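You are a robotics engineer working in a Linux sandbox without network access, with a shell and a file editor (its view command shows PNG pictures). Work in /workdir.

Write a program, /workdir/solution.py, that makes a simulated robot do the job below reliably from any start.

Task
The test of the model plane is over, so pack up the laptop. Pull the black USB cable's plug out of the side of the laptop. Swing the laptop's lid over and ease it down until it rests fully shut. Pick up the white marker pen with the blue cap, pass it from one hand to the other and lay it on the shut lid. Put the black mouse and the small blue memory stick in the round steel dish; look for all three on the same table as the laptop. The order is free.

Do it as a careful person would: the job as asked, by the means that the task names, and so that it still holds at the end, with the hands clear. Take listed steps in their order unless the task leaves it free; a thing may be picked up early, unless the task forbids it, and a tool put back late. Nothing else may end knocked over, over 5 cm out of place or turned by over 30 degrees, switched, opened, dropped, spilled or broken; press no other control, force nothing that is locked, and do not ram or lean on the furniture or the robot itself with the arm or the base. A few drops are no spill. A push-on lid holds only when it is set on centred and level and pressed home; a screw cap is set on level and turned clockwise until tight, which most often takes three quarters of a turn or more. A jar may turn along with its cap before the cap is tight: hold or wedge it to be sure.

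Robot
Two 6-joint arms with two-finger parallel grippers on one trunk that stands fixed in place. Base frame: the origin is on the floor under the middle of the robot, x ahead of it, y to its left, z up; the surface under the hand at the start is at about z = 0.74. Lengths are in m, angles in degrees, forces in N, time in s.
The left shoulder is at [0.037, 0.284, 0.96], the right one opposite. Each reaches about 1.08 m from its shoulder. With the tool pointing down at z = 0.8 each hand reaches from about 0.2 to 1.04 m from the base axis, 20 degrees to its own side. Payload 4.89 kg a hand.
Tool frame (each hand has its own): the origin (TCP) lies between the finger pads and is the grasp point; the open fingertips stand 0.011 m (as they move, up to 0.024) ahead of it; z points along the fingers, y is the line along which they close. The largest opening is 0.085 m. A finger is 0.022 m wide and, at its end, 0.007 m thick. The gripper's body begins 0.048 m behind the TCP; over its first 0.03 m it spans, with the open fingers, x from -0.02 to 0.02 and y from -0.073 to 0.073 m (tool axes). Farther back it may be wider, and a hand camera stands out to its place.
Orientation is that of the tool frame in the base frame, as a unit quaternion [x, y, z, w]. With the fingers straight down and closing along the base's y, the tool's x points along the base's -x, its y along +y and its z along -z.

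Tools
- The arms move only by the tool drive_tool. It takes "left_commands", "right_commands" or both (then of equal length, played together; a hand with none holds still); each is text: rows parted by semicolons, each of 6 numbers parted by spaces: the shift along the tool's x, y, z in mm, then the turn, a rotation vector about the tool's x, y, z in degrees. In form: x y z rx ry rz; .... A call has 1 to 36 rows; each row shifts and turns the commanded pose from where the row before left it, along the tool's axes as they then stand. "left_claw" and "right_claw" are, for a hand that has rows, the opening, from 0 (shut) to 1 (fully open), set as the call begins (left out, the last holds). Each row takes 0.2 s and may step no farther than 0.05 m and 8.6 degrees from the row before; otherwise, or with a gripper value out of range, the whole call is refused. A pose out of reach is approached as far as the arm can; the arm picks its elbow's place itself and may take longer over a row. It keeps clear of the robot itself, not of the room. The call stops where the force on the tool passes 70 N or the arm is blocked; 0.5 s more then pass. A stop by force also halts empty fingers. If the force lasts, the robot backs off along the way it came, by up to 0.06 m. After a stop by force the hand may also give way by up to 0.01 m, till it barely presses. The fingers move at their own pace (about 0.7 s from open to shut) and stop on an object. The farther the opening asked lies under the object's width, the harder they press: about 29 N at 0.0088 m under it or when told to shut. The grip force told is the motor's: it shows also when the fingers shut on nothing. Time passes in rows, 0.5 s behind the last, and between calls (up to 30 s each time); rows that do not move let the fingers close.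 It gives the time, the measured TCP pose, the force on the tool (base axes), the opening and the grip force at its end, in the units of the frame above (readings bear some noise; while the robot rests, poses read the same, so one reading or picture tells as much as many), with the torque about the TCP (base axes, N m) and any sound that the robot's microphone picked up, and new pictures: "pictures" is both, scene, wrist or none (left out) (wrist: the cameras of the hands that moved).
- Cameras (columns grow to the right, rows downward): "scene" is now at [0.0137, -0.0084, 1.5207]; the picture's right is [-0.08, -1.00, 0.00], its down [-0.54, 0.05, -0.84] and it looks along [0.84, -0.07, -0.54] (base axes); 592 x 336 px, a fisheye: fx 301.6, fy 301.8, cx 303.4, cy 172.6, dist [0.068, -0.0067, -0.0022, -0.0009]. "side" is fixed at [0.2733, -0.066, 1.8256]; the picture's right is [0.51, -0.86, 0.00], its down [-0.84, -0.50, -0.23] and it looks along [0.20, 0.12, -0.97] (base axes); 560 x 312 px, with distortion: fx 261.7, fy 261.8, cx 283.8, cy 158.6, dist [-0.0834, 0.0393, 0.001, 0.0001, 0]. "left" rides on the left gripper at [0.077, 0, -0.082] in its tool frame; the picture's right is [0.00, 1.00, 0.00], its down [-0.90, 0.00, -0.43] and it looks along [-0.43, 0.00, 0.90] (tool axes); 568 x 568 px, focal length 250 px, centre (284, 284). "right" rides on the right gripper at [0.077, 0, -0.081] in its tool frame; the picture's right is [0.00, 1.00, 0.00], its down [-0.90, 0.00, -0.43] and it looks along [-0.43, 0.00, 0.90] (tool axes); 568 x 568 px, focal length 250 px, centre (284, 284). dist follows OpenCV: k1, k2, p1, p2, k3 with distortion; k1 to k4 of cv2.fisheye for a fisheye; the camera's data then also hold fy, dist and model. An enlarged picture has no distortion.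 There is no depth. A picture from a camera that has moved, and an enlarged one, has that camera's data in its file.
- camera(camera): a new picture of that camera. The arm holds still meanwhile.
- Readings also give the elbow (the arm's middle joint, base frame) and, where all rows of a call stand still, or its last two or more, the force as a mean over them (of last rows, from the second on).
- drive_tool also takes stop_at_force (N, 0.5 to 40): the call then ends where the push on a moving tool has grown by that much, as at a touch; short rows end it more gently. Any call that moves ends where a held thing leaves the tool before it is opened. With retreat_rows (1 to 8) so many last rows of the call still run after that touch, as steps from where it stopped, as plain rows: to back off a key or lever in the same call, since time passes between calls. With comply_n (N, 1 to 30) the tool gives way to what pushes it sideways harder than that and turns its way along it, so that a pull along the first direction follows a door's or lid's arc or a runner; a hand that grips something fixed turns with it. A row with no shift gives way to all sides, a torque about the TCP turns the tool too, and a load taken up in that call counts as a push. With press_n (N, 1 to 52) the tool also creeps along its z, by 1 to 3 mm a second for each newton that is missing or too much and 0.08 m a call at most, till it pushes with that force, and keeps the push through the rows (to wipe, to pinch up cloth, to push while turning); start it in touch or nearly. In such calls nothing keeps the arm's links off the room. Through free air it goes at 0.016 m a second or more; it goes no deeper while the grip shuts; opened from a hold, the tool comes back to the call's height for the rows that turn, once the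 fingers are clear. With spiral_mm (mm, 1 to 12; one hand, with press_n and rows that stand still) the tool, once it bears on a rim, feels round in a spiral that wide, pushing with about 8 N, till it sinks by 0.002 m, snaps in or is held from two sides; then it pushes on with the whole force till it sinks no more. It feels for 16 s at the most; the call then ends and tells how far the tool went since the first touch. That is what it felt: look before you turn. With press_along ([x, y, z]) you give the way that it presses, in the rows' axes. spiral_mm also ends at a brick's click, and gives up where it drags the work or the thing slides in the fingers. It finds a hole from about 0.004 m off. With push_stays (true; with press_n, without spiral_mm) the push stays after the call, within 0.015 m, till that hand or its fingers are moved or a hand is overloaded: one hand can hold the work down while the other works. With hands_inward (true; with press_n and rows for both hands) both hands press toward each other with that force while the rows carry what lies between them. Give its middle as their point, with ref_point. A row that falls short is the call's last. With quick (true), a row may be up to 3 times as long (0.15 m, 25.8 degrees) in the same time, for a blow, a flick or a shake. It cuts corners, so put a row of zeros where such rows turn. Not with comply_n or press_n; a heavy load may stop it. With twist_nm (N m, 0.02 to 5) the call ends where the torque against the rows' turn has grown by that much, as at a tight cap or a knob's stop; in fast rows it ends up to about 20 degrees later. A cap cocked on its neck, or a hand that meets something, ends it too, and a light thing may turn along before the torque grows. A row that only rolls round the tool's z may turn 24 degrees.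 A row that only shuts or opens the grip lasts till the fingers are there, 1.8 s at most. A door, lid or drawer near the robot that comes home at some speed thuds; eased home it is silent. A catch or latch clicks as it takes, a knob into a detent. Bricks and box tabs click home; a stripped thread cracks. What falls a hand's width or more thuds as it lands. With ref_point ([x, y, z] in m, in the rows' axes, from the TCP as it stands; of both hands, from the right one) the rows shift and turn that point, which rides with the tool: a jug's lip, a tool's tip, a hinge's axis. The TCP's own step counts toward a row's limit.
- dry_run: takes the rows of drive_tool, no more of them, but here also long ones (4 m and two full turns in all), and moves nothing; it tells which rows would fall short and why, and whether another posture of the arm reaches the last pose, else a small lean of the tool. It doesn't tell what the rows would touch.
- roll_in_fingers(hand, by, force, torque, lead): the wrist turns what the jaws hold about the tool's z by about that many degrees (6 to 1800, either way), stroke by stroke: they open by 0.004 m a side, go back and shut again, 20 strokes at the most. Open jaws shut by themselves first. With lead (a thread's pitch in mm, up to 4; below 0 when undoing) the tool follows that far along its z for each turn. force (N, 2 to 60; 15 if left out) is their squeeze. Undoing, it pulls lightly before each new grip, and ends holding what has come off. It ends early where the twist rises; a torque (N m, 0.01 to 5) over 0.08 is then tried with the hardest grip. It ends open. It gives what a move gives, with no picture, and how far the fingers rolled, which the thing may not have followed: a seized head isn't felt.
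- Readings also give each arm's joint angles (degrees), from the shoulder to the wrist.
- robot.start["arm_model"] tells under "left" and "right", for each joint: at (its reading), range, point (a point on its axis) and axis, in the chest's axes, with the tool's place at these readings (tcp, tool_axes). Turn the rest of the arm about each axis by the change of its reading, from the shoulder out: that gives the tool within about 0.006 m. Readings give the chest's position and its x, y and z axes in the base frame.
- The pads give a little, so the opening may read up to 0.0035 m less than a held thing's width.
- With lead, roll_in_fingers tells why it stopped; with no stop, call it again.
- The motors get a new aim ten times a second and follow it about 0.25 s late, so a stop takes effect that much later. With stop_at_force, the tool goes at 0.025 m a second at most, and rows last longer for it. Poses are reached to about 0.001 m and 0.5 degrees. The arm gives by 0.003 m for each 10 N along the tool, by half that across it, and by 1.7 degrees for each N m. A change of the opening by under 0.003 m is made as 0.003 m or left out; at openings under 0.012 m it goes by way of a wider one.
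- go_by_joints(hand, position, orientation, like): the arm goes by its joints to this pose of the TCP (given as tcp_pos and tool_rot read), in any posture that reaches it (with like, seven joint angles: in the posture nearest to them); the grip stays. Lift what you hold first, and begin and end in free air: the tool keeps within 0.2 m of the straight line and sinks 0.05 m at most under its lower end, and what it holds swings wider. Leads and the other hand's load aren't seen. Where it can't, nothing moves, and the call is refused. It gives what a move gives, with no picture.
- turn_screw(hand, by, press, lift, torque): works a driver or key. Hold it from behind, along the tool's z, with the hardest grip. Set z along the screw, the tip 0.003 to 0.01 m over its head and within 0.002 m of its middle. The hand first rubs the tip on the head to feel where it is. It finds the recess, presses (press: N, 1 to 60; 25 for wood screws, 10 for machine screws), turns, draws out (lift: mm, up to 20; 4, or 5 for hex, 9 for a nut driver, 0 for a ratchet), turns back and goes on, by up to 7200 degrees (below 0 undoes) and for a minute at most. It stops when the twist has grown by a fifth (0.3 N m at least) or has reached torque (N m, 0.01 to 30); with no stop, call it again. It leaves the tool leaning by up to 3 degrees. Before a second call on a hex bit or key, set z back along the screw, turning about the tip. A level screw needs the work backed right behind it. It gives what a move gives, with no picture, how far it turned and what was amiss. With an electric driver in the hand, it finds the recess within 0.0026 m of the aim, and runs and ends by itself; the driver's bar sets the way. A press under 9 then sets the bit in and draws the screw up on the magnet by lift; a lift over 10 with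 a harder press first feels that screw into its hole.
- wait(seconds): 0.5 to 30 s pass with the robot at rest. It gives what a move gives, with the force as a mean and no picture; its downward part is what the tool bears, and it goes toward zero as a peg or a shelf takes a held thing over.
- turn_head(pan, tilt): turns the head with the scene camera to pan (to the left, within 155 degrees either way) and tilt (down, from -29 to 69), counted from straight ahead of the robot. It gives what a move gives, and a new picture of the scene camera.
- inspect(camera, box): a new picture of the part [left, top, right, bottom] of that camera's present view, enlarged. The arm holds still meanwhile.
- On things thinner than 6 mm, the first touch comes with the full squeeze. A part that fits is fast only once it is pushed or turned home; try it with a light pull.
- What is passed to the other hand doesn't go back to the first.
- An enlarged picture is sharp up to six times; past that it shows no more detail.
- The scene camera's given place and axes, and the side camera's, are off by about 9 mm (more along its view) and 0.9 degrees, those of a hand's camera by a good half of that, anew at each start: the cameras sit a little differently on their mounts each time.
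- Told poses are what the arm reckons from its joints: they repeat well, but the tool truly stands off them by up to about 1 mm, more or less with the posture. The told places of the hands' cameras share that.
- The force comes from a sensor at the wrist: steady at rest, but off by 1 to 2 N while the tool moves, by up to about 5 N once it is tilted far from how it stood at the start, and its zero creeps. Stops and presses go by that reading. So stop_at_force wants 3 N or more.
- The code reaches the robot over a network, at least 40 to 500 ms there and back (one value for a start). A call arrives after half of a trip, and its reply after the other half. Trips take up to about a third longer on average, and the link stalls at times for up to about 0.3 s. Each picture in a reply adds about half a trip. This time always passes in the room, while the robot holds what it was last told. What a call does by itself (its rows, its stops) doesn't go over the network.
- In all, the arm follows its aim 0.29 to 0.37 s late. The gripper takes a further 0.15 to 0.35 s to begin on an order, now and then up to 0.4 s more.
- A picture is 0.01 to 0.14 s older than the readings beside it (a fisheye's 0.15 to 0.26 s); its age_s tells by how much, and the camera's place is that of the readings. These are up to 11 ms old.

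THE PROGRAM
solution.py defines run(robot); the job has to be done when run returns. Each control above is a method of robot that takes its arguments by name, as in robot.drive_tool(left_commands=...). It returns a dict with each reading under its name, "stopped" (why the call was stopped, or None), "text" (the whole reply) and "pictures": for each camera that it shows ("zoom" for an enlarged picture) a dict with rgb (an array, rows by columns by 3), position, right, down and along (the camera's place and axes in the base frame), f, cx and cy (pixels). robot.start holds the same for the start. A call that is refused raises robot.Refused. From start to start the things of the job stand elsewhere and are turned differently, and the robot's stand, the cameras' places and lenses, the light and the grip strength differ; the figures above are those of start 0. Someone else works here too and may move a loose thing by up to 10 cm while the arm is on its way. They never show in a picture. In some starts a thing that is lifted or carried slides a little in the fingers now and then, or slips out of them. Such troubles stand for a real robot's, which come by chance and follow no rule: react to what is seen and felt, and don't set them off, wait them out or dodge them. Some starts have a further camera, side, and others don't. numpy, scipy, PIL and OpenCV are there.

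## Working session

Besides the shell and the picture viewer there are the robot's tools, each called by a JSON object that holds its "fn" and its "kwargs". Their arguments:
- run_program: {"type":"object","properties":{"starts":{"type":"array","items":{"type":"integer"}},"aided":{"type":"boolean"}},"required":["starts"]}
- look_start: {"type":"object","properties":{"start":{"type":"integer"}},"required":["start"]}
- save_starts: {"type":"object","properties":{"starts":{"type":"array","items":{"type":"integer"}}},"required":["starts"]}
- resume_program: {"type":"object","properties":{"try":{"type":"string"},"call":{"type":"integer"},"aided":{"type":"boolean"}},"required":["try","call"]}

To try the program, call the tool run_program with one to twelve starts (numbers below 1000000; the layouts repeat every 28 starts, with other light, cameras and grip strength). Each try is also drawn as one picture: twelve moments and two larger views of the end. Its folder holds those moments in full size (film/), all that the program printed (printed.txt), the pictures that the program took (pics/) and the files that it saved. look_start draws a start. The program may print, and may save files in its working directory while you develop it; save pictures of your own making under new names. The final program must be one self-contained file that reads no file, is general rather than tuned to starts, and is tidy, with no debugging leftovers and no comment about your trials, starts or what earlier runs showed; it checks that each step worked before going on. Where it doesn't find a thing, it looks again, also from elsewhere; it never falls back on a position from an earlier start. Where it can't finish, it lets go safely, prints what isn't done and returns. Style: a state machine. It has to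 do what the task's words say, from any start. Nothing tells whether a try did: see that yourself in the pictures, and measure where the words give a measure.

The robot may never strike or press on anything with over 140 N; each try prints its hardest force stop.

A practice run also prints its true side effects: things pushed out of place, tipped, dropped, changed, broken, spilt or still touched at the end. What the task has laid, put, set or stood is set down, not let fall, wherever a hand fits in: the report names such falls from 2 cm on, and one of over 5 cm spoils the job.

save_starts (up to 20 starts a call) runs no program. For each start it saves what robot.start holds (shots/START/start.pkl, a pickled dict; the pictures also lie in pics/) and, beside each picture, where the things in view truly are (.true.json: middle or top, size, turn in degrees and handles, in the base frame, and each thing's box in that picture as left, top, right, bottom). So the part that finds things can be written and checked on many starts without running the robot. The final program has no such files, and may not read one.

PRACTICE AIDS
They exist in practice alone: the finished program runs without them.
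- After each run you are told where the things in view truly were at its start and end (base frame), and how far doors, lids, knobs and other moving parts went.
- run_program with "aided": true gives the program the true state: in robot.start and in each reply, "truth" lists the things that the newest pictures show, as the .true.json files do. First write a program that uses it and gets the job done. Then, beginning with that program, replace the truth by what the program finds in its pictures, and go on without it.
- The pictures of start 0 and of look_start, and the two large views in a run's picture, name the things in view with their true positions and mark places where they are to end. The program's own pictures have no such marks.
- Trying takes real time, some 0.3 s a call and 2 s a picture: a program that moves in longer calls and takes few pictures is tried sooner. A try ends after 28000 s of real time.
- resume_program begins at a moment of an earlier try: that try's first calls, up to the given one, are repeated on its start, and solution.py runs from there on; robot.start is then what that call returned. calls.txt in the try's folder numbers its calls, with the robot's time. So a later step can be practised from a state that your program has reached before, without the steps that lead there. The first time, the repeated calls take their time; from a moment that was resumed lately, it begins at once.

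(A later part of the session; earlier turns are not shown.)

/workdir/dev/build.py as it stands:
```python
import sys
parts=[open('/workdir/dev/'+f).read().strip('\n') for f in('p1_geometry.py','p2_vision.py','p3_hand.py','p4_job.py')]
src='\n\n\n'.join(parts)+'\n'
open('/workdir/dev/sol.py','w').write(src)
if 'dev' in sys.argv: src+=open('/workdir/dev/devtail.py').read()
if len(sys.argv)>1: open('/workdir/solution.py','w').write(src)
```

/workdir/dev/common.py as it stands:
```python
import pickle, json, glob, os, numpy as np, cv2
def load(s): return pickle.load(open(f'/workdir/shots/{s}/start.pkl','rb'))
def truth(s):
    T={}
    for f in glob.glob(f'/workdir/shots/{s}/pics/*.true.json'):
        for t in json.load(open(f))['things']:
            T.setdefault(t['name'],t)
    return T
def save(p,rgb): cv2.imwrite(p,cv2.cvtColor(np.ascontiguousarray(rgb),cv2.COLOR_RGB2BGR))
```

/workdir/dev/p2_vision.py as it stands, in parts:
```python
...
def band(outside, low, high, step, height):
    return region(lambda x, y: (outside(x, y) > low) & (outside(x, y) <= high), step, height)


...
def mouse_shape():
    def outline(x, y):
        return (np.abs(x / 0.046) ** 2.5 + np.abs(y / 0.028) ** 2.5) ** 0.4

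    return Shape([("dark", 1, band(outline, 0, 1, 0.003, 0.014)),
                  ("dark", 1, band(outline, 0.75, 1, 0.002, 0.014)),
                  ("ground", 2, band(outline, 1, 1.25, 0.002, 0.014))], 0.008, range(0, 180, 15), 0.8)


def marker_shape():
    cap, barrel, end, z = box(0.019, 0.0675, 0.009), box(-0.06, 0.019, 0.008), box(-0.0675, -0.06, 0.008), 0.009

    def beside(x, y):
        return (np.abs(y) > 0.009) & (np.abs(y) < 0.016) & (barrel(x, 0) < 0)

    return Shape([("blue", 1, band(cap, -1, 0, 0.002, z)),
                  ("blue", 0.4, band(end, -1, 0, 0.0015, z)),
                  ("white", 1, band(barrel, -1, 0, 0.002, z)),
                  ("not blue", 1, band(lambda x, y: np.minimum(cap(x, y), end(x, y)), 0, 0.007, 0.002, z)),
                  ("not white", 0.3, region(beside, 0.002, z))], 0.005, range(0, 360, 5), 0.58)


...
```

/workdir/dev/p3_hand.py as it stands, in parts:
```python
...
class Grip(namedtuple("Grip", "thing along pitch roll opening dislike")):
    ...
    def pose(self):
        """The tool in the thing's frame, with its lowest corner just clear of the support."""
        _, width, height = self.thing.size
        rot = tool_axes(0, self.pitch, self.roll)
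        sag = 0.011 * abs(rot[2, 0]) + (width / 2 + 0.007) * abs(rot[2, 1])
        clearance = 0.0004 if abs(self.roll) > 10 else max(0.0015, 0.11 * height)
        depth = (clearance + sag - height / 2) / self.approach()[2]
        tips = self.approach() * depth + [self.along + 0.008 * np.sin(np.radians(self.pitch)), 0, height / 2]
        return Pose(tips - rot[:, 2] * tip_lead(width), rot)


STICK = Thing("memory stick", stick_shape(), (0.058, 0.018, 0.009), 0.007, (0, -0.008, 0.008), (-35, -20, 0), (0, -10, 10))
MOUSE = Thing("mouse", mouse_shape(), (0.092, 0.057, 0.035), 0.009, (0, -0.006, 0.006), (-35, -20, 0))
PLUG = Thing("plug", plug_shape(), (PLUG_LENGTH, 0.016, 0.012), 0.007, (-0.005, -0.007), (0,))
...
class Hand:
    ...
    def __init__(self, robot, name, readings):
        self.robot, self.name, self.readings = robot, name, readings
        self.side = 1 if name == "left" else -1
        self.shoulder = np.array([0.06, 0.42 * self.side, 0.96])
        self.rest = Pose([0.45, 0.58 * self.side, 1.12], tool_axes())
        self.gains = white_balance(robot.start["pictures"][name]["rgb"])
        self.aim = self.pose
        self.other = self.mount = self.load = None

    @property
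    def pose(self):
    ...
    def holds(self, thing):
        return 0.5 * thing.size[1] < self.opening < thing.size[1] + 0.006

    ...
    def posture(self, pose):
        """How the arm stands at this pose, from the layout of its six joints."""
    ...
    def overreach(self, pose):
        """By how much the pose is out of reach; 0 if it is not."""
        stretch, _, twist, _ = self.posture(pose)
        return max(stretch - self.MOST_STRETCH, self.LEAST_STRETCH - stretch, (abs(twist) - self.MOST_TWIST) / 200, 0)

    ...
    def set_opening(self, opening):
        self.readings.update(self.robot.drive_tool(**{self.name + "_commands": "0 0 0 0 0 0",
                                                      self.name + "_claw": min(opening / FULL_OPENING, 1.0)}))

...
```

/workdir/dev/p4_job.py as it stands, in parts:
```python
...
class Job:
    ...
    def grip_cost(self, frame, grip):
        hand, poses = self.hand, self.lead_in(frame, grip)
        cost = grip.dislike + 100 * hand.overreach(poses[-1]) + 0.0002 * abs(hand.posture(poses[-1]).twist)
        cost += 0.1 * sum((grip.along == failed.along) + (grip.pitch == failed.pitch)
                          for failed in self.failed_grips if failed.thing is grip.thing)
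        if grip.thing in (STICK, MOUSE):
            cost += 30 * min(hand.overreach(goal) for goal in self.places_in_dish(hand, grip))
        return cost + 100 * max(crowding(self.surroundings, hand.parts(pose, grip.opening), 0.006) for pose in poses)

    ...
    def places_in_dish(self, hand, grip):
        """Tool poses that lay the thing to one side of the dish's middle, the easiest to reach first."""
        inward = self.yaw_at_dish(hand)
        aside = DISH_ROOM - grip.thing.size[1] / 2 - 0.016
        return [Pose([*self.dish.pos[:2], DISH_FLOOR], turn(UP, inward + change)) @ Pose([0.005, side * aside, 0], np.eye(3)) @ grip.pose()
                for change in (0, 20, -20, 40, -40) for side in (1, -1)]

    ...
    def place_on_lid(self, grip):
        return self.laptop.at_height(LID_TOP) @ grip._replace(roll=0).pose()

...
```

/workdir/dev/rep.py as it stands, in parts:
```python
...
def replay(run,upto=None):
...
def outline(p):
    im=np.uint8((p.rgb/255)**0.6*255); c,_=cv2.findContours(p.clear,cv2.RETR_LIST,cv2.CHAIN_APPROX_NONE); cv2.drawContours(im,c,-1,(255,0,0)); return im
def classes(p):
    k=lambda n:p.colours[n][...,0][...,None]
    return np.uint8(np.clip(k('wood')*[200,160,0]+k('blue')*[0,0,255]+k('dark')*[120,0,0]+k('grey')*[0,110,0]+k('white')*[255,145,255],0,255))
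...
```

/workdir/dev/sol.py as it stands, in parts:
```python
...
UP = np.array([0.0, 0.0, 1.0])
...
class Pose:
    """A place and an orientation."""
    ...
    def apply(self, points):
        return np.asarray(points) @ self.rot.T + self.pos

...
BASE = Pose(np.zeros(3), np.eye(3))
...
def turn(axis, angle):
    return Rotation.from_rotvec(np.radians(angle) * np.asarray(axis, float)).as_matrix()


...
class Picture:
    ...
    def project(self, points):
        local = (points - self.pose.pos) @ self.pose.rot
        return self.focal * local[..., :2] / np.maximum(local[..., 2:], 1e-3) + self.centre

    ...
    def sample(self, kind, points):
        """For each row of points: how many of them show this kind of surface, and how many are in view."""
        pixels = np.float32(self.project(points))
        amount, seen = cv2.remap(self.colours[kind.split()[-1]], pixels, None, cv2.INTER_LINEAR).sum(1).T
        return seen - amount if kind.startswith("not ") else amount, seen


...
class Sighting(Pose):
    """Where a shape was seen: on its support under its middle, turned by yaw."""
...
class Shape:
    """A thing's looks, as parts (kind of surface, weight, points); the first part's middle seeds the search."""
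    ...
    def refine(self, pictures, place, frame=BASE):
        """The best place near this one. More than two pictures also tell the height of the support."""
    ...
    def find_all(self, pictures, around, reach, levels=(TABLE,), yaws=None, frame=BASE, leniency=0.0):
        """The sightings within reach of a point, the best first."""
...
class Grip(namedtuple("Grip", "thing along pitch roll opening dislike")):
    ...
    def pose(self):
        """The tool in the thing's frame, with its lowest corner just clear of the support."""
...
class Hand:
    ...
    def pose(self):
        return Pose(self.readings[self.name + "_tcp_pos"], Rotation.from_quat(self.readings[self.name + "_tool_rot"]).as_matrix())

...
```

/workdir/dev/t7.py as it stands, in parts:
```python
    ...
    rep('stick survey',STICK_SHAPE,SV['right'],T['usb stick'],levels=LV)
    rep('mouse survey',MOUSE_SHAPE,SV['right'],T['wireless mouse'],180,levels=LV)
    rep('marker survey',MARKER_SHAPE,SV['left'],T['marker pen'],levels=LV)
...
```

View /workdir/dev/v/e1.png

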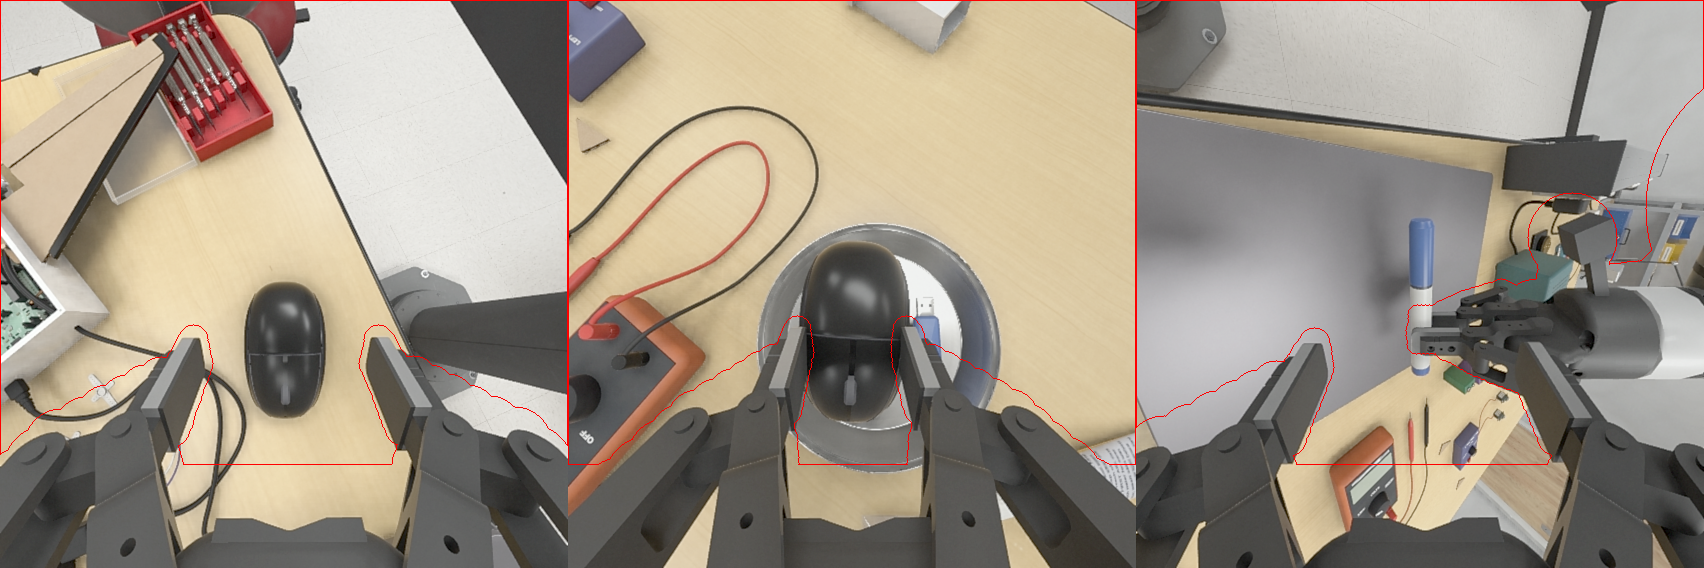

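```bash
cd /workdir/dev; python3 - <<'E'
from rep import *
import sol
f=Shape.find
def spy(self,pics,around,reach,*a,**k):
    r=f(self,pics,around,reach,*a,**k)
    if len(a)>2:
        print('handover',[(np.round(s.pos,4),round(s.yaw,1),round(s.score,2)) for s in self.find_all(pics,around,reach,*a,**k)])
        p=pics[0]; im=cv2.resize(p.rgb,None,fx=3,fy=3,interpolation=cv2.INTER_CUBIC)
        for (kind,w,pts),c in zip(self.parts,[(0,255,0),(0,255,255),(255,0,0),(255,255,0),(255,0,255)]):
            for q in p.project(a[2].apply(r.apply(pts))): cv2.circle(im,(int(q[0]*3+1),int(q[1]*3+1)),1,c,-1)
        save('v/e1.png',np.hstack([im[550:1250,600:1100],cv2.resize(classes(p),None,fx=3,fy=3)[550:1250,600:1100]]))
    return r
Shape.find=spy
sv=Hand.survey; S=[]
def sv2(h,t): r=sv(h,t); S.append(r); return r
Hand.survey=sv2
job,P=replay('006',178)
# mouse outline per height
pics=S[2]; T=truth(0)['wireless mouse']; F=Pose([0.436,-0.191,0],turn(UP,69))
xs,ys=np.meshgrid(np.arange(-0.055,0.055,0.0005),np.arange(-0.036,0.036,0.0005))
for z in np.arange(0.742,0.777,0.003):
    pts=F.apply(np.stack([xs,ys,xs*0+z],-1).reshape(-1,3)); 
    v=np.min([ 1-p.sample('wood',pts[:,None])[0] for p in pics+[P[91]]],0).reshape(xs.shape)>0.5
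    lab,n=ndimage.label(v); v=lab==lab[72,110]
    w=v.sum(0)*0.5; print('z %.3f'%(z-0.74),'len',xs[v].min().round(4),xs[v].max().round(4),'w',[w[110+int(x*2)] for x in range(-24,25,6)])
E
```

```text
handover [(array([ 0.0089, -0.    , -0.009 ]), np.float64(180.5), np.float64(0.84)), (array([-0.0878,  0.0025, -0.009 ]), np.float64(-3.4), np.float64(0.53))]
z 0.002 len -0.0435 0.047 w [np.float64(50.5), np.float64(53.0), np.float64(54.0), np.float64(55.0), np.float64(54.5), np.float64(54.5), np.float64(53.5), np.float64(52.0), np.float64(49.5)]
z 0.005 len -0.043 0.0475 w [np.float64(52.0), np.float64(55.0), np.float64(55.5), np.float64(56.0), np.float64(56.0), np.float64(55.5), np.float64(55.0), np.float64(53.0), np.float64(50.5)]
z 0.008 len -0.0425 0.0475 w [np.float64(52.5), np.float64(55.5), np.float64(56.0), np.float64(56.5), np.float64(57.0), np.float64(56.5), np.float64(55.5), np.float64(54.0), np.float64(51.0)]
z 0.011 len -0.042 0.0465 w [np.float64(52.5), np.float64(54.5), np.float64(56.0), np.float64(56.0), np.float64(56.0), np.float64(55.5), np.float64(55.0), np.float64(53.0), np.float64(50.0)]
z 0.014 len -0.0415 0.045 w [np.float64(51.5), np.float64(54.0), np.float64(55.0), np.float64(55.0), np.float64(55.0), np.float64(54.5), np.float64(54.0), np.float64(52.0), np.float64(48.5)]
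z 0.017 len -0.041 0.0435 w [np.float64(50.0), np.float64(52.0), np.float64(53.5), np.float64(53.5), np.float64(53.5), np.float64(52.5), np.float64(52.0), np.float64(49.5), np.float64(47.0)]
z 0.020 len -0.0405 0.0425 w [np.float64(47.5), np.float64(50.0), np.float64(51.5), np.float64(52.0), np.float64(51.5), np.float64(50.5), np.float64(50.0), np.float64(47.0), np.float64(44.5)]
z 0.023 len -0.04 0.041 w [np.float64(45.0), np.float64(47.5), np.float64(49.0), np.float64(49.5), np.float64(48.5), np.float64(48.0), np.float64(47.5), np.float64(45.0), np.float64(42.5)]
z 0.026 len -0.0385 0.0395 w [np.float64(42.0), np.float64(45.0), np.float64(46.5), np.float64(47.0), np.float64(45.5), np.float64(45.5), np.float64(45.0), np.float64(42.5), np.float64(39.5)]
z 0.029 len -0.037 0.038 w [np.float64(39.0), np.float64(42.0), np.float64(43.5), np.float64(44.5), np.float64(43.5), np.float64(43.5), np.float64(42.5), np.float64(39.5), np.float64(36.5)]
z 0.032 len -0.0355 0.037 w [np.float64(36.0), np.float64(39.5), np.float64(41.0), np.float64(41.5), np.float64(41.0), np.float64(41.0), np.float64(39.5), np.float64(37.5), np.float64(33.5)]
z 0.035 len -0.034 0.0355 w [np.float64(33.5), np.float64(37.0), np.float64(38.5), np.float64(39.0), np.float64(39.0), np.float64(39.0), np.float64(37.0), np.float64(34.5), np.float64(30.5)]
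```

View /workdir/dev/v/e1.png

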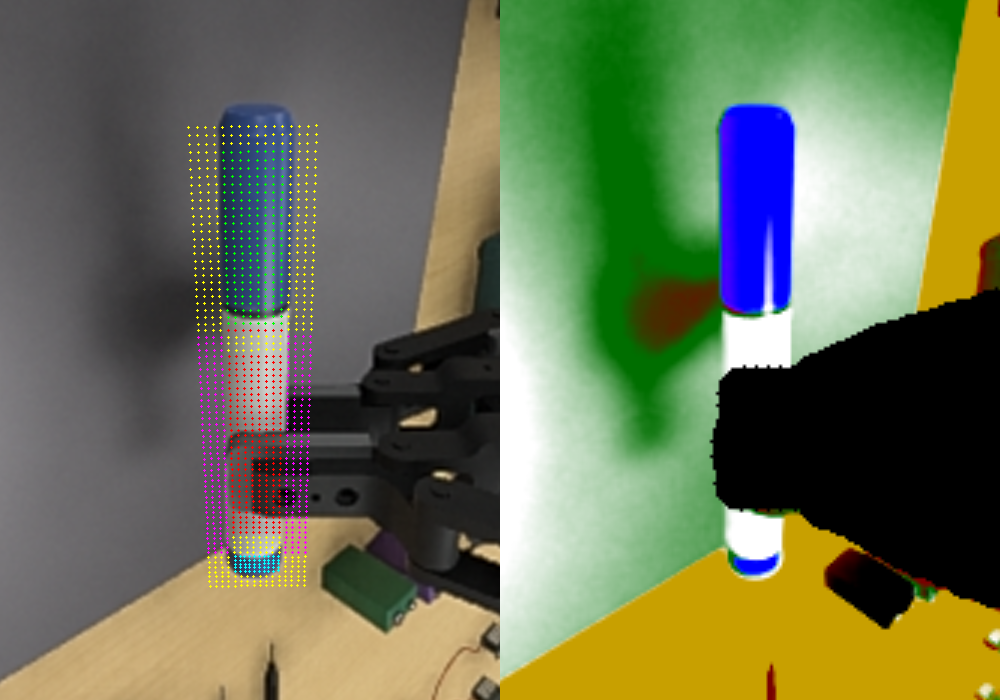

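```bash
cd /workdir/dev; python3 - <<'E'
s=open('p2_vision.py').read()
s=s.replace('''    return Shape([("dark", 1, band(outline, 0, 1, 0.003, 0.014)),
                  ("dark", 1, band(outline, 0.75, 1, 0.002, 0.014)),
                  ("ground", 2, band(outline, 1, 1.25, 0.002, 0.014))]''','''    return Shape([("dark", 1, band(outline, 0, 1, 0.003, 0.009)),
                  ("dark", 1, band(outline, 0.75, 1, 0.002, 0.009)),
                  ("ground", 2, band(outline, 1, 1.25, 0.002, 0.009))]''')
s=s.replace('''    return Shape([("blue", 1, band(cap, -1, 0, 0.002, z)),
                  ("blue", 0.4, band(end, -1, 0, 0.0015, z)),
                  ("white", 1, band(barrel, -1, 0, 0.002, z)),
                  ("not blue", 1, band(lambda x, y: np.minimum(cap(x, y), end(x, y)), 0, 0.007, 0.002, z)),''','''    def rounded(points):
        over_barrel = np.abs(points[:, 0]) < 0.0675
        return points + UP * (over_barrel * np.sqrt(np.maximum(0.008 ** 2 - points[:, 1] ** 2, 0)))[:, None]

    return Shape([("blue", 1, rounded(band(cap, -1, 0, 0.002, z))),
                  ("blue", 0.4, rounded(band(end, -1, 0, 0.0015, z))),
                  ("white", 1, rounded(band(barrel, -1, 0, 0.002, z))),
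                  ("not blue", 1, rounded(band(lambda x, y: np.minimum(cap(x, y), end(x, y)), 0, 0.007, 0.002, z))),''')
open('p2_vision.py','w').write(s)
s=open('p3_hand.py').read()
s=s.replace("clearance = 0.0004 if abs(self.roll) > 10 else max(0.0015, 0.11 * height)","clearance = 0.0004 if abs(self.roll) > 10 else 0.0015")
s=s.replace("self.along + 0.008 * np.sin","self.along + 0.0125 * np.sin")
s=s.replace("return 0.5 * thing.size[1] < self.opening","return 0.4 * thing.size[1] < self.opening")
s=s.replace('''        self.load = None
        self.set_opening(self.opening + 0.009)
''','''        width = self.load.grip.thing.size[1] - 0.001 if self.load else 0
        self.load = None
        self.set_opening(max(self.opening, width) + 0.009)
''')
s=s.replace("(0, -0.006, 0.006), (-35, -20, 0))","(0,), (-35, -20, 0))")
open('p3_hand.py','w').write(s)
s=open('p4_job.py').read()
s=s.replace('''        cost = grip.dislike + 100 * hand.overreach(poses[-1]) + 0.0002 * abs(hand.posture(poses[-1]).twist)
''','''        goals = self.places_in_dish(hand, grip) if grip.thing in (STICK, MOUSE) else [self.place_on_lid(grip)]
        cost = grip.dislike + 100 * hand.overreach(poses[-1]) + 30 * min(map(hand.overreach, goals))
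        cost += 0.0003 * abs(hand.posture(poses[-1]).twist - hand.posture(goals[0]).twist)
''').replace('''        if grip.thing in (STICK, MOUSE):
            cost += 30 * min(hand.overreach(goal) for goal in self.places_in_dish(hand, grip))
''','')
open('p4_job.py','w').write(s)
E
python3 build.py dev; python3 - <<'E'
from rep import *
f=Shape.find
def spy(self,pics,around,reach,*a,**k):
    r=f(self,pics,around,reach,*a,**k)
    if len(a)>2: print('handover',[(np.round(s.pos,4),round(s.yaw,1),round(s.score,2)) for s in self.find_all(pics,around,reach,*a,**k)])
    return r
Shape.find=spy
rf=Shape.refine
def spy2(self,pics,place,*a):
    r=rf(self,pics,place,*a)
    if not a: print('hover',np.round(place,4),np.round(r.pos,4),round(r.yaw,1),round(r.score,2))
    return r
Shape.refine=spy2
try: job,P=replay('006',178)
except AssertionError as e: print(e)
E
```

```text
hover [ 0.4007 -0.2912  0.74   90.    ] [ 0.4007 -0.2937  0.74  ] 90.0 0.95
hover [ 0.4367 -0.191   0.74   68.2656] [ 0.4387 -0.1872  0.74  ] 70.0 0.92
(97, 'camera', 'drive_tool')
```

```bash
cd /workdir/dev; cat >> rep.py <<'E'
def overlay(p,shape,pose,k=3,half=110,frame=BASE):
    im=cv2.resize(outline(p),None,fx=k,fy=k,interpolation=cv2.INTER_CUBIC)
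    for (kind,w,pts),c in zip(shape.parts,[(0,255,0),(0,255,255),(255,0,0),(255,255,0),(255,0,255),(0,0,255)]):
        for q in p.project(frame.apply(pose.apply(pts))): cv2.circle(im,(int(q[0]*k+k/2),int(q[1]*k+k/2)),1,c,-1)
    c=p.project(frame.apply(pose.pos)).clip(half,568-half).astype(int)
    return im[(c[1]-half)*k:(c[1]+half)*k,(c[0]-half)*k:(c[0]+half)*k]
E
python3 - <<'E'
from rep import *
job,P=replay('006',92)
print(job.right.mount)
save('v/e1.png',np.hstack([overlay(P[57],STICK.shape,Sighting([0.4,-0.29,0.74],90,0),4,80),overlay(P[91],MOUSE.shape,Sighting([0.436,-0.191,0.74],69,0),4,80)]))
for i in sorted(P):
    if 15<i<34 or i==57: s=STICK.shape.refine([P[i]],np.array([0.4,-0.29,0.74,90])); print(i,np.round((s.pos-[0.4,-0.29,0.74])*1000,1),round(s.score,2))
E
```

```text
[-0.0014027  -0.00182233  0.00132453 -0.00115494  0.00549132  0.00087075]
17 [ 0.6 -0.9  0. ] 0.9
19 [ 0.3 -0.9  0. ] 0.91
21 [ 0.3 -1.2  0. ] 0.9
23 [ 0.6 -1.2  0. ] 0.9
25 [ 1.2 -1.3  0. ] 0.9
27 [ 0.3 -1.6  0. ] 0.91
29 [ 0.6 -1.6  0. ] 0.91
31 [ 0.3 -1.9  0. ] 0.89
33 [ 0.3 -1.6  0. ] 0.9
57 [ 0.6 -3.7  0. ] 0.95
```

View /workdir/dev/v/e1.png

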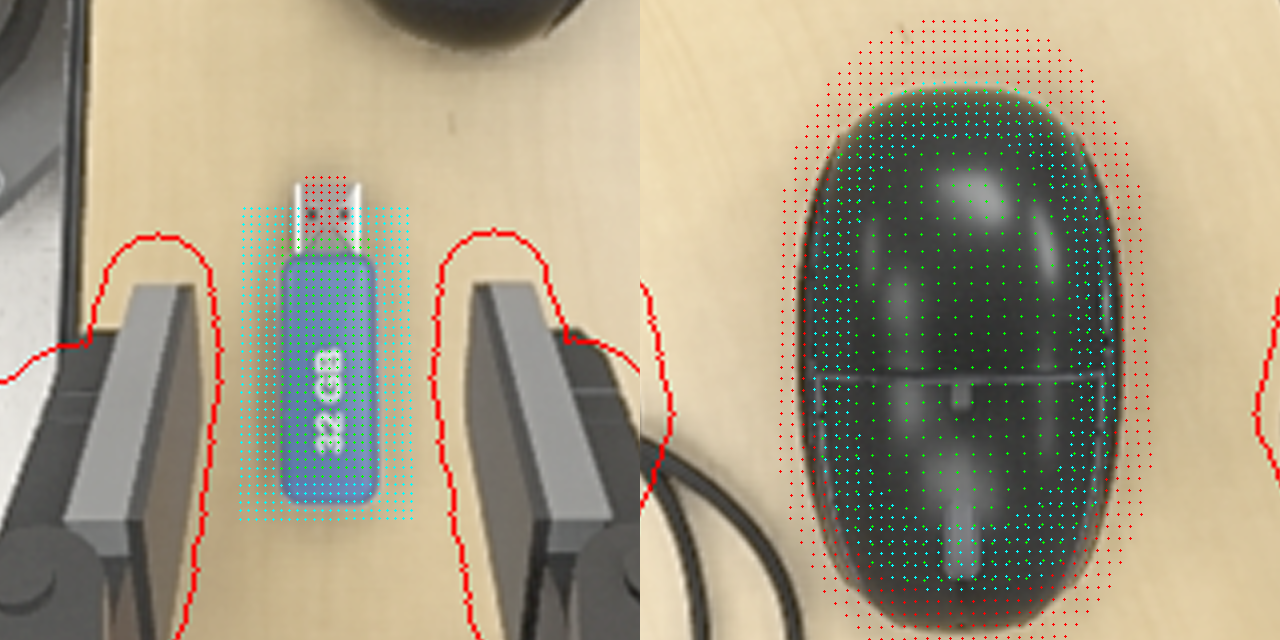

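{"fn": "run_program", "kwargs": {"starts": [66,59,64]}}

```text
start 66: the program ran to its end; ended at 533 s after 269 calls; force stops 0; side effects: none; picture: runs/007_start66/film.png
truly, at the start (base frame, m): large data plug middle [0.546, -0.103, 0.748], turned 7.0 degrees; laptop lid middle [0.597, 0.075, 0.859], turned to 108.1 degrees (shut 0.0, open 130.0); marker pen middle [0.45, 0.434, 0.749], turned -94.0 degrees; laptop middle [0.456, 0.057, 0.747], turned 97.0 degrees; wireless mouse middle [0.436, -0.24, 0.758], turned 69.0 degrees; dish top [0.959, -0.116, 0.754], turned -97.0 degrees; usb stick middle [0.4, -0.34, 0.744], turned 90.0 degrees; steel parts dish middle [0.959, -0.116, 0.761], turned -97.0 degrees; soldering station middle [0.585, 0.35, 0.786], turned 90.0 degrees; soldering station plug middle [0.422, 0.35, 0.818], turned 90.0 degrees; purple nine volt battery middle [0.7, 0.225, 0.764], turned 100.0 degrees; green nine volt battery middle [0.69, 0.185, 0.764], turned 90.0 degrees; esc key middle [0.506, 0.199, 0.756], slid to -0.0 (shut 0.0, open 0.001); soldering iron middle [0.615, 0.47, 0.785], turned -180.0 degrees; one key middle [0.509, 0.18, 0.756], slid to -0.0 (shut 0.0, open 0.001); tab key middle [0.488, 0.191, 0.756], slid to -0.0 (shut 0.0, open 0.001)
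truly, at the end (base frame, m): large data plug middle [0.549, -0.131, 0.745], turned 2.0 degrees; laptop lid middle [0.456, 0.057, 0.76], turned to -0.0 degrees (shut 0.0, open 130.0); marker pen middle [0.453, 0.055, 0.772], turned -172.0 degrees; laptop middle [0.456, 0.057, 0.747], turned 97.0 degrees; wireless mouse middle [0.957, -0.098, 0.772], turned -157.0 degrees; dish top [0.959, -0.116, 0.754], turned -97.0 degrees; usb stick middle [0.977, -0.144, 0.758], turned 35.0 degrees; steel parts dish middle [0.959, -0.116, 0.761], turned -97.0 degrees; hot glue gun plug middle [0.422, 0.6, 0.818], turned 90.0 degrees; left aileron middle [0.507, -0.465, 0.768], turned to -0.0 degrees (shut 0.0, open 30.0); hot glue gun cord middle [0.494, 0.585, 0.748]; soldering station plug middle [0.422, 0.35, 0.818], turned 90.0 degrees; short flat screwdriver middle [0.412, -0.491, 0.747], turned 98.0 degrees; short cross-head screwdriver middle [0.422, -0.485, 0.747], turned 98.0 degrees; wide flat screwdriver middle [0.444, -0.474, 0.748], turned 98.0 degrees; narrow flat screwdriver middle [0.432, -0.475, 0.748], turned 98.0 degrees
truly, parts that move: laptop lid turns from 0 (shut) to 130 (open) degrees: 108.1 at the start, -0 to 108.1 on the way, -0 at the end; esc key slides from 0 (shut) to 1 (open) mm: -0 at the start, -0 to -0 on the way, -0 at the end; one key slides from 0 (shut) to 1 (open) mm: -0 at the start, -0 to -0 on the way, -0 at the end; tab key slides from 0 (shut) to 1 (open) mm: -0 at the start, -0 to -0 on the way, -0 at the end; left aileron turns from 0 (shut) to 30 (open) degrees: -0 at the start, -0 to -0 on the way, -0 at the end; rudder turns from 0 (shut) to 30 (open) degrees: 0 at the start, 0 to 0 on the way, 0 at the end; multimeter dial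 turns from -60 (shut) to 60 (open) degrees: -60 at the start, -60 to -60 on the way, -60 at the end; seven key slides from 0 (shut) to 1 (open) mm: -0 at the start, -0 to -0 on the way, -0 at the end
LIFT: the mouse slipped out of the right hand
LIFT: the marker slipped out of the left hand
The laptop is packed up.

start 59: the program ran to its end; ended at 428 s after 209 calls; force stops 0; side effects: none; picture: runs/007_start59/film.png
truly, at the start (base frame, m): large data plug middle [0.547, -0.062, 0.748], turned -9.0 degrees; laptop lid middle [0.647, 0.094, 0.859], turned to 108.1 degrees (shut 0.0, open 130.0); marker pen middle [0.462, 0.323, 0.749], turned 7.0 degrees; laptop middle [0.507, 0.117, 0.747], turned 81.0 degrees; wireless mouse middle [0.486, -0.191, 0.758], turned 69.0 degrees; dish top [0.96, -0.065, 0.754], turned 90.0 degrees; usb stick middle [0.45, -0.29, 0.744], turned 90.0 degrees; steel parts dish middle [0.96, -0.065, 0.761], turned 90.0 degrees; soldering station plug middle [0.472, 0.4, 0.818], turned 90.0 degrees; ctrl key middle [0.518, 0.249, 0.756], slid to -0.0 (shut 0.0, open 0.001); fn key middle [0.515, 0.228, 0.756], slid to -0.0 (shut 0.0, open 0.001); shift key middle [0.538, 0.235, 0.756], slid to -0.0 (shut 0.0, open 0.001); menu key middle [0.512, 0.21, 0.756], slid to -0.0 (shut 0.0, open 0.001); letter z key middle [0.532, 0.204, 0.756], slid to -0.0 (shut 0.0, open 0.001); caps key middle [0.557, 0.237, 0.756], slid to -0.0 (shut 0.0, open 0.001); alt key middle [0.509, 0.191, 0.756], slid to -0.0 (shut 0.0, open 0.001)
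truly, at the end (base frame, m): large data plug middle [0.543, -0.088, 0.744], turned -6.0 degrees; laptop lid middle [0.507, 0.117, 0.76], turned to -0.0 degrees (shut 0.0, open 130.0); marker pen middle [0.505, 0.123, 0.772], turned -10.0 degrees; laptop middle [0.507, 0.117, 0.747], turned 81.0 degrees; wireless mouse middle [0.945, -0.056, 0.772], turned 38.0 degrees; dish top [0.96, -0.065, 0.754], turned 90.0 degrees; usb stick middle [0.981, -0.098, 0.758], turned 38.0 degrees; steel parts dish middle [0.96, -0.065, 0.761], turned 90.0 degrees; hot glue gun plug middle [0.472, 0.65, 0.818], turned 90.0 degrees; soldering station plug middle [0.472, 0.4, 0.818], turned 90.0 degrees; hot glue gun cord middle [0.544, 0.634, 0.748]; short flat screwdriver middle [0.462, -0.441, 0.747], turned 98.0 degrees; long cross-head screwdriver middle [0.449, -0.433, 0.748], turned 98.0 degrees; short cross-head screwdriver middle [0.472, -0.435, 0.747], turned 98.0 degrees; narrow flat screwdriver middle [0.482, -0.426, 0.748], turned 98.0 degrees; wide flat screwdriver middle [0.494, -0.424, 0.748], turned 98.0 degrees
truly, parts that move: laptop lid turns from 0 (shut) to 130 (open) degrees: 108.1 at the start, -0 to 108.1 on the way, -0 at the end; ctrl key slides from 0 (shut) to 1 (open) mm: -0 at the start, -0 to -0 on the way, -0 at the end; fn key slides from 0 (shut) to 1 (open) mm: -0 at the start, -0 to -0 on the way, -0 at the end; shift key slides from 0 (shut) to 1 (open) mm: -0 at the start, -0 to -0 on the way, -0 at the end; menu key slides from 0 (shut) to 1 (open) mm: -0 at the start, -0 to -0 on the way, -0 at the end; letter z key slides from 0 (shut) to 1 (open) mm: -0 at the start, -0 to -0 on the way, -0 at the end; caps key slides from 0 (shut) to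 1 (open) mm: -0 at the start, -0 to -0 on the way, -0 at the end; alt key slides from 0 (shut) to 1 (open) mm: -0 at the start, -0 to -0 on the way, -0 at the end
The laptop is packed up.

start 64: the program ran to its end; ended at 421 s after 206 calls; force stops 0; side effects: none; picture: runs/007_start64/film.png
truly, at the start (base frame, m): large data plug middle [0.613, -0.067, 0.748], turned 0.0 degrees; laptop lid middle [0.687, 0.103, 0.859], turned to 108.0 degrees (shut 0.0, open 130.0); marker pen middle [0.61, 0.307, 0.749], turned -10.0 degrees; laptop middle [0.545, 0.103, 0.747], turned 90.0 degrees; wireless mouse middle [0.486, -0.191, 0.758], turned 69.0 degrees; dish top [1.037, -0.05, 0.754], turned 171.0 degrees; usb stick middle [0.45, -0.29, 0.744], turned 90.0 degrees; steel parts dish middle [1.037, -0.05, 0.761], turned 171.0 degrees; right mouse button middle [0.504, -0.172, 0.764], slid to -0.0 (shut 0.0, open 0.001); left mouse button middle [0.485, -0.165, 0.764], slid to -0.0 (shut 0.0, open 0.001); mouse wheel middle [0.496, -0.166, 0.761], turned to -0.0 degrees (shut 0.0, open 360.0); servo power cable middle [0.571, -0.172, 0.746]; usb data cable middle [0.595, -0.166, 0.746]; soldering station plug middle [0.472, 0.4, 0.818], turned 90.0 degrees; white jumper wire middle [0.597, -0.15, 0.741]; blue jumper wire middle [0.597, -0.142, 0.741]
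truly, at the end (base frame, m): large data plug middle [0.614, -0.095, 0.746], turned -5.0 degrees; laptop lid middle [0.545, 0.104, 0.76], turned to -0.0 degrees (shut 0.0, open 130.0); marker pen middle [0.552, 0.101, 0.772], turned -1.0 degrees; laptop middle [0.545, 0.104, 0.747], turned 90.0 degrees; wireless mouse middle [1.033, -0.066, 0.772], turned -3.0 degrees; dish top [1.037, -0.05, 0.754], turned 171.0 degrees; usb stick middle [1.013, -0.023, 0.758], turned 33.0 degrees; steel parts dish middle [1.037, -0.05, 0.761], turned 171.0 degrees; hot glue gun plug middle [0.472, 0.65, 0.818], turned 90.0 degrees; soldering station plug middle [0.472, 0.4, 0.818], turned 90.0 degrees; hot glue gun cord middle [0.544, 0.634, 0.748]; short flat screwdriver middle [0.462, -0.441, 0.747], turned 98.0 degrees; long cross-head screwdriver middle [0.449, -0.433, 0.748], turned 98.0 degrees; short cross-head screwdriver middle [0.472, -0.435, 0.747], turned 98.0 degrees; narrow flat screwdriver middle [0.482, -0.426, 0.748], turned 98.0 degrees; wide flat screwdriver middle [0.494, -0.424, 0.748], turned 98.0 degrees
truly, parts that move: laptop lid turns from 0 (shut) to 130 (open) degrees: 108 at the start, -0 to 108 on the way, -0 at the end; right mouse button slides from 0 (shut) to 1 (open) mm: -0 at the start, -0 to -0 on the way, -0 at the end; left mouse button slides from 0 (shut) to 1 (open) mm: -0 at the start, -0 to -0 on the way, -0 at the end; mouse wheel turns from 0 (shut) to 360 (open) degrees: -0 at the start, -0 to -0 on the way, -0 at the end; left aileron turns from 0 (shut) to 30 (open) degrees: -0 at the start, -0 to -0 on the way, -0 at the end; screwdriver case lid turns from 0 (shut) to 180 (open) degrees: 180 at the start, 180 to 180 on the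 way, 180 at the end; seven key slides from 0 (shut) to 1 (open) mm: -0 at the start, -0 to -0 on the way, -0 at the end; eight key slides from 0 (shut) to 1 (open) mm: -0 at the start, -0 to -0 on the way, -0 at the end
The laptop is packed up.
```

```bash
cd /workdir; cat > dev/n.sh <<'E'
#!/bin/bash
# notes of a run, brief
grep -v "^   [0-9]* [lr] .*w0.08[45][0-9]  $" /workdir/runs/$1*/notes.txt | grep -v "^choose\|laptop \[" | sed 's/stopped in row \([0-9]*\) ([a-z]* hand): the force on the tool changed.*/touch/' | cut -c1-190
E
chmod +x dev/n.sh; dev/n.sh 007_start66 | sed -n '/seen mouse/,$p' | grep -v "^   1[67][0-9] "; for s in 59 64; do dev/n.sh 007_start$s | grep -A3 "grip ("; done
```

```text
  seen mouse [ 0.4361 -0.2374  0.74  ] 68 s0.92
survey call 71
  seen mouse [ 0.4361 -0.2379  0.74  ] 68 s0.92
grasp call 89
   90 r t170 p[0.4379, -0.2335, 0.8236] F[-0.4, 0.9, -0.7] w0.0753  
   92 r t175 p[0.4393, -0.2298, 0.7642] F[-0.1, 0.4, -0.5] w0.0753 G 
   93 r t177 p[0.4394, -0.2298, 0.7644] F[-0.1, 0.3, -0.4] w0.0550  
  grip (0, -35, 0, 0.075, 0.0)
lift call 93
   94 r t179 p[0.4395, -0.2299, 0.7762] F[-0.5, 0.6, -1.7] w0.0542  
   95 r t181 p[0.4516, -0.1317, 0.8068] F[-0.3, 0.2, -0.4] w0.0000  stopped in row 7 (right hand): the held thing left the tool; the commanded pose is now the measured one
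  SETBACK the mouse slipped out of the right hand
recover call 95
   96 r t182 p[0.4518, -0.1321, 0.8066] F[-0.6, 0.5, -0.4] w0.0000  
   97 r t183 p[0.4518, -0.1321, 0.8066] F[-0.7, 0.2, -0.3] w0.0101  
   98 r t185 p[0.4575, -0.1181, 0.8541] F[-1.0, 1.0, -1.1] w0.0101  
   99 r t186 p[0.4571, -0.118, 0.9595] F[-0.3, 1.0, -0.8] w0.0101  
search call 100
  seen mouse [ 0.4216 -0.1957  0.74  ] 51 s0.91
survey call 106
  seen mouse [ 0.4226 -0.195   0.74  ] 52 s0.92
grasp call 124
   125 r t235 p[0.4255, -0.1913, 0.8241] F[-0.5, 0.6, 0.0] w0.0753  
   127 r t240 p[0.427, -0.1889, 0.7651] F[-0.6, 0.9, -0.4] w0.0753 G 
   128 r t242 p[0.4273, -0.1882, 0.7666] F[-1.1, 0.1, 5.9] w0.0538  
  grip (0, -35, 0, 0.075, 0.0)
lift call 128
   129 r t244 p[0.4275, -0.1885, 0.7774] F[-0.6, 1.1, 0.1] w0.0476  
   130 r t247 p[0.4673, -0.009, 0.8064] F[-0.8, 0.2, -1.2] w0.0445  
stow call 130
   131 r t254 p[0.9428, -0.1051, 0.8268] F[1.4, -1.5, -1.7] w0.0445  
   133 r t257 p[0.9416, -0.1079, 0.7973] F[1.2, -1.0, -0.9] w0.0445 G touch
   134 r t259 p[0.9416, -0.1079, 0.7974] F[1.8, -0.9, -0.8] w0.0647  
   135 r t260 p[0.9418, -0.1075, 0.8482] F[1.2, -0.6, -1.1] w0.0647  
verify call 135
   136 r t262 p[0.9416, -0.1076, 0.9601] F[1.9, -1.4, -0.9] w0.0647  
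search call 138
  seen plug [ 0.5472 -0.0996  0.74  ] 98 s0.95
survey call 144
  seen plug [ 0.5453 -0.1014  0.74  ] 97 s0.96
grasp call 162
  grip (-0.007, 0, 0, 0.03, 0.008)
pull call 166
verify call 174
search call 177
  seen marker [0.4485 0.4327 0.74  ] 265 s0.88
survey call 184
  seen marker [0.4525 0.4359 0.74  ] 265 s0.92
grasp call 202
   203 l t398 p[0.469, 0.447, 0.8272] F[-0.8, -0.7, 0.8] w0.0277  
   205 l t403 p[0.4624, 0.4479, 0.7697] F[1.3, -1.1, 0.4] w0.0277 G 
   206 l t404 p[0.4623, 0.4478, 0.7698] F[0.8, -1.1, -0.1] w0.0168  
  grip (0.012, 0, 22, 0.0278, 0.272)
lift call 206
   207 l t406 p[0.4716, 0.447, 0.7814] F[-0.2, -1.5, 0.4] w0.0168  
   208 l t408 p[0.4708, 0.4048, 0.8717] F[0.5, -0.3, 0.7] w0.0000  stopped in row 6 (left hand): the held thing left the tool; the commanded pose is now the measured one
  SETBACK the marker slipped out of the left hand
recover call 208
   209 l t408 p[0.4708, 0.4049, 0.8717] F[0.5, -0.6, 0.2] w0.0000  
   210 l t410 p[0.4708, 0.405, 0.8717] F[0.4, -0.4, 0.4] w0.0101  
   211 l t412 p[0.4804, 0.404, 0.9209] F[-0.3, -0.8, 0.1] w0.0101  
   212 l t413 p[0.4806, 0.4039, 0.9606] F[-0.1, -0.5, -0.4] w0.0101  
search call 213
  seen marker [0.4777 0.4418 0.74  ] 282 s0.89
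survey call 215
  seen marker [0.4777 0.442  0.74  ] 282 s0.92
grasp call 233
   234 l t453 p[0.498, 0.4237, 0.8295] F[1.2, -1.6, 1.3] w0.0277  
   236 l t458 p[0.491, 0.4238, 0.771] F[0.6, -1.0, 0.8] w0.0277 G 
   237 l t460 p[0.4911, 0.4238, 0.7715] F[0.7, -1.7, 2.6] w0.0172  
  grip (-0.025, -15, 22, 0.0278, 0.28)
lift call 237
   238 l t461 p[0.4909, 0.4238, 0.783] F[1.3, -1.3, 0.5] w0.0172  
   239 l t466 p[0.4677, 0.0366, 0.8734] F[1.0, -1.3, 0.8] w0.0172  
hand_over call 239
   240 l t470 p[0.4326, 0.0734, 0.8241] F[0.7, -1.3, 1.3] w0.0172  
   243 r t477 p[0.4879, 0.0244, 0.8425] F[0.7, -0.7, 0.4] w0.0406  
   244 r t480 p[0.4879, 0.0449, 0.8213] F[0.9, -0.5, 0.9] w0.0406 G 
   245 r t481 p[0.4881, 0.0442, 0.8209] F[0.8, -3.8, 0.7] w0.0172  
   246 l t483 p[0.4329, 0.0755, 0.8256] F[1.6, -1.0, 1.1] w0.0261  
   247 l t485 p[0.4449, 0.1077, 0.8582] F[0.2, -1.4, 0.6] w0.0261  
   248 l t486 p[0.4447, 0.1082, 0.9609] F[1.1, -1.2, 1.2] w0.0261  
lay call 249
   250 r t492 p[0.4886, 0.0614, 0.815] F[-0.2, -0.5, -0.4] w0.0168  
   251 r t495 p[0.4886, 0.0615, 0.7897] F[0.2, -0.1, 1.2] w0.0168 G touch
   252 r t496 p[0.4886, 0.0615, 0.7896] F[0.1, 0.4, 0.3] w0.0265  
   253 r t498 p[0.4883, 0.0615, 0.8392] F[0.1, -0.1, -0.3] w0.0265  
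verify call 253
   254 r t500 p[0.4888, 0.0615, 0.9603] F[-0.1, -0.2, -0.7] w0.0265  
review call 256
  grip (0, -35, 0, 0.032, 0.0)
lift call 59
   60 r t119 p[0.4514, -0.2997, 0.7806] F[-0.4, -0.8, -0.2] w0.0180  
   61 r t123 p[0.4924, 0.0459, 0.8245] F[-0.5, -1.0, 0.4] w0.0180  
--
  grip (0, -35, 0, 0.075, 0.0)
lift call 93
   94 r t187 p[0.485, -0.1961, 0.7762] F[-0.3, -0.9, -1.1] w0.0564  
   95 r t190 p[0.4915, 0.0491, 0.8067] F[0.0, -0.8, -0.8] w0.0568  
--
  grip (-0.007, 0, 0, 0.03, 0.008)
pull call 131
   132 l t270 p[0.5444, 0.1756, 0.8005] F[-1.2, 0.3, -0.1] w0.0000  
   133 l t272 p[0.5442, 0.1764, 0.7866] F[-0.7, -0.2, 0.7] w0.0000 G touch
--
  grip (0.04, 0, 10, 0.032, 0.16)
lift call 175
   176 l t355 p[0.4957, 0.3161, 0.7804] F[-0.2, -0.3, -0.4] w0.0200  
   177 l t358 p[0.5442, 0.123, 0.8258] F[-1.1, -0.1, -0.5] w0.0196  
  grip (0, -35, 0, 0.032, 0.0)
lift call 59
   60 r t110 p[0.4491, -0.2999, 0.7804] F[-0.3, 0.6, -2.2] w0.0182  
   61 r t114 p[0.5489, 0.0248, 0.8106] F[-0.9, -0.1, -1.7] w0.0182  
--
  grip (0, -35, 0, 0.075, 0.0)
lift call 94
   95 r t180 p[0.4847, -0.1965, 0.7772] F[-0.8, 0.7, -2.8] w0.0564  
   96 r t183 p[0.5486, 0.0272, 0.807] F[-1.1, 0.6, -2.4] w0.0564  
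--
  grip (-0.005, 0, 0, 0.03, 0.0)
pull call 134
   135 l t278 p[0.5798, 0.1614, 0.8005] F[0.0, 0.8, 0.2] w0.0000  
   136 l t280 p[0.58, 0.1615, 0.7862] F[0.0, -0.2, 1.3] w0.0000 G touch
--
  grip (-0.012, 0, 22, 0.0278, 0.272)
lift call 174
   175 l t353 p[0.5966, 0.302, 0.7814] F[-0.2, 1.7, 0.0] w0.0168  
   176 l t356 p[0.5363, 0.0957, 0.8117] F[-0.2, 1.2, 0.2] w0.0168  
```

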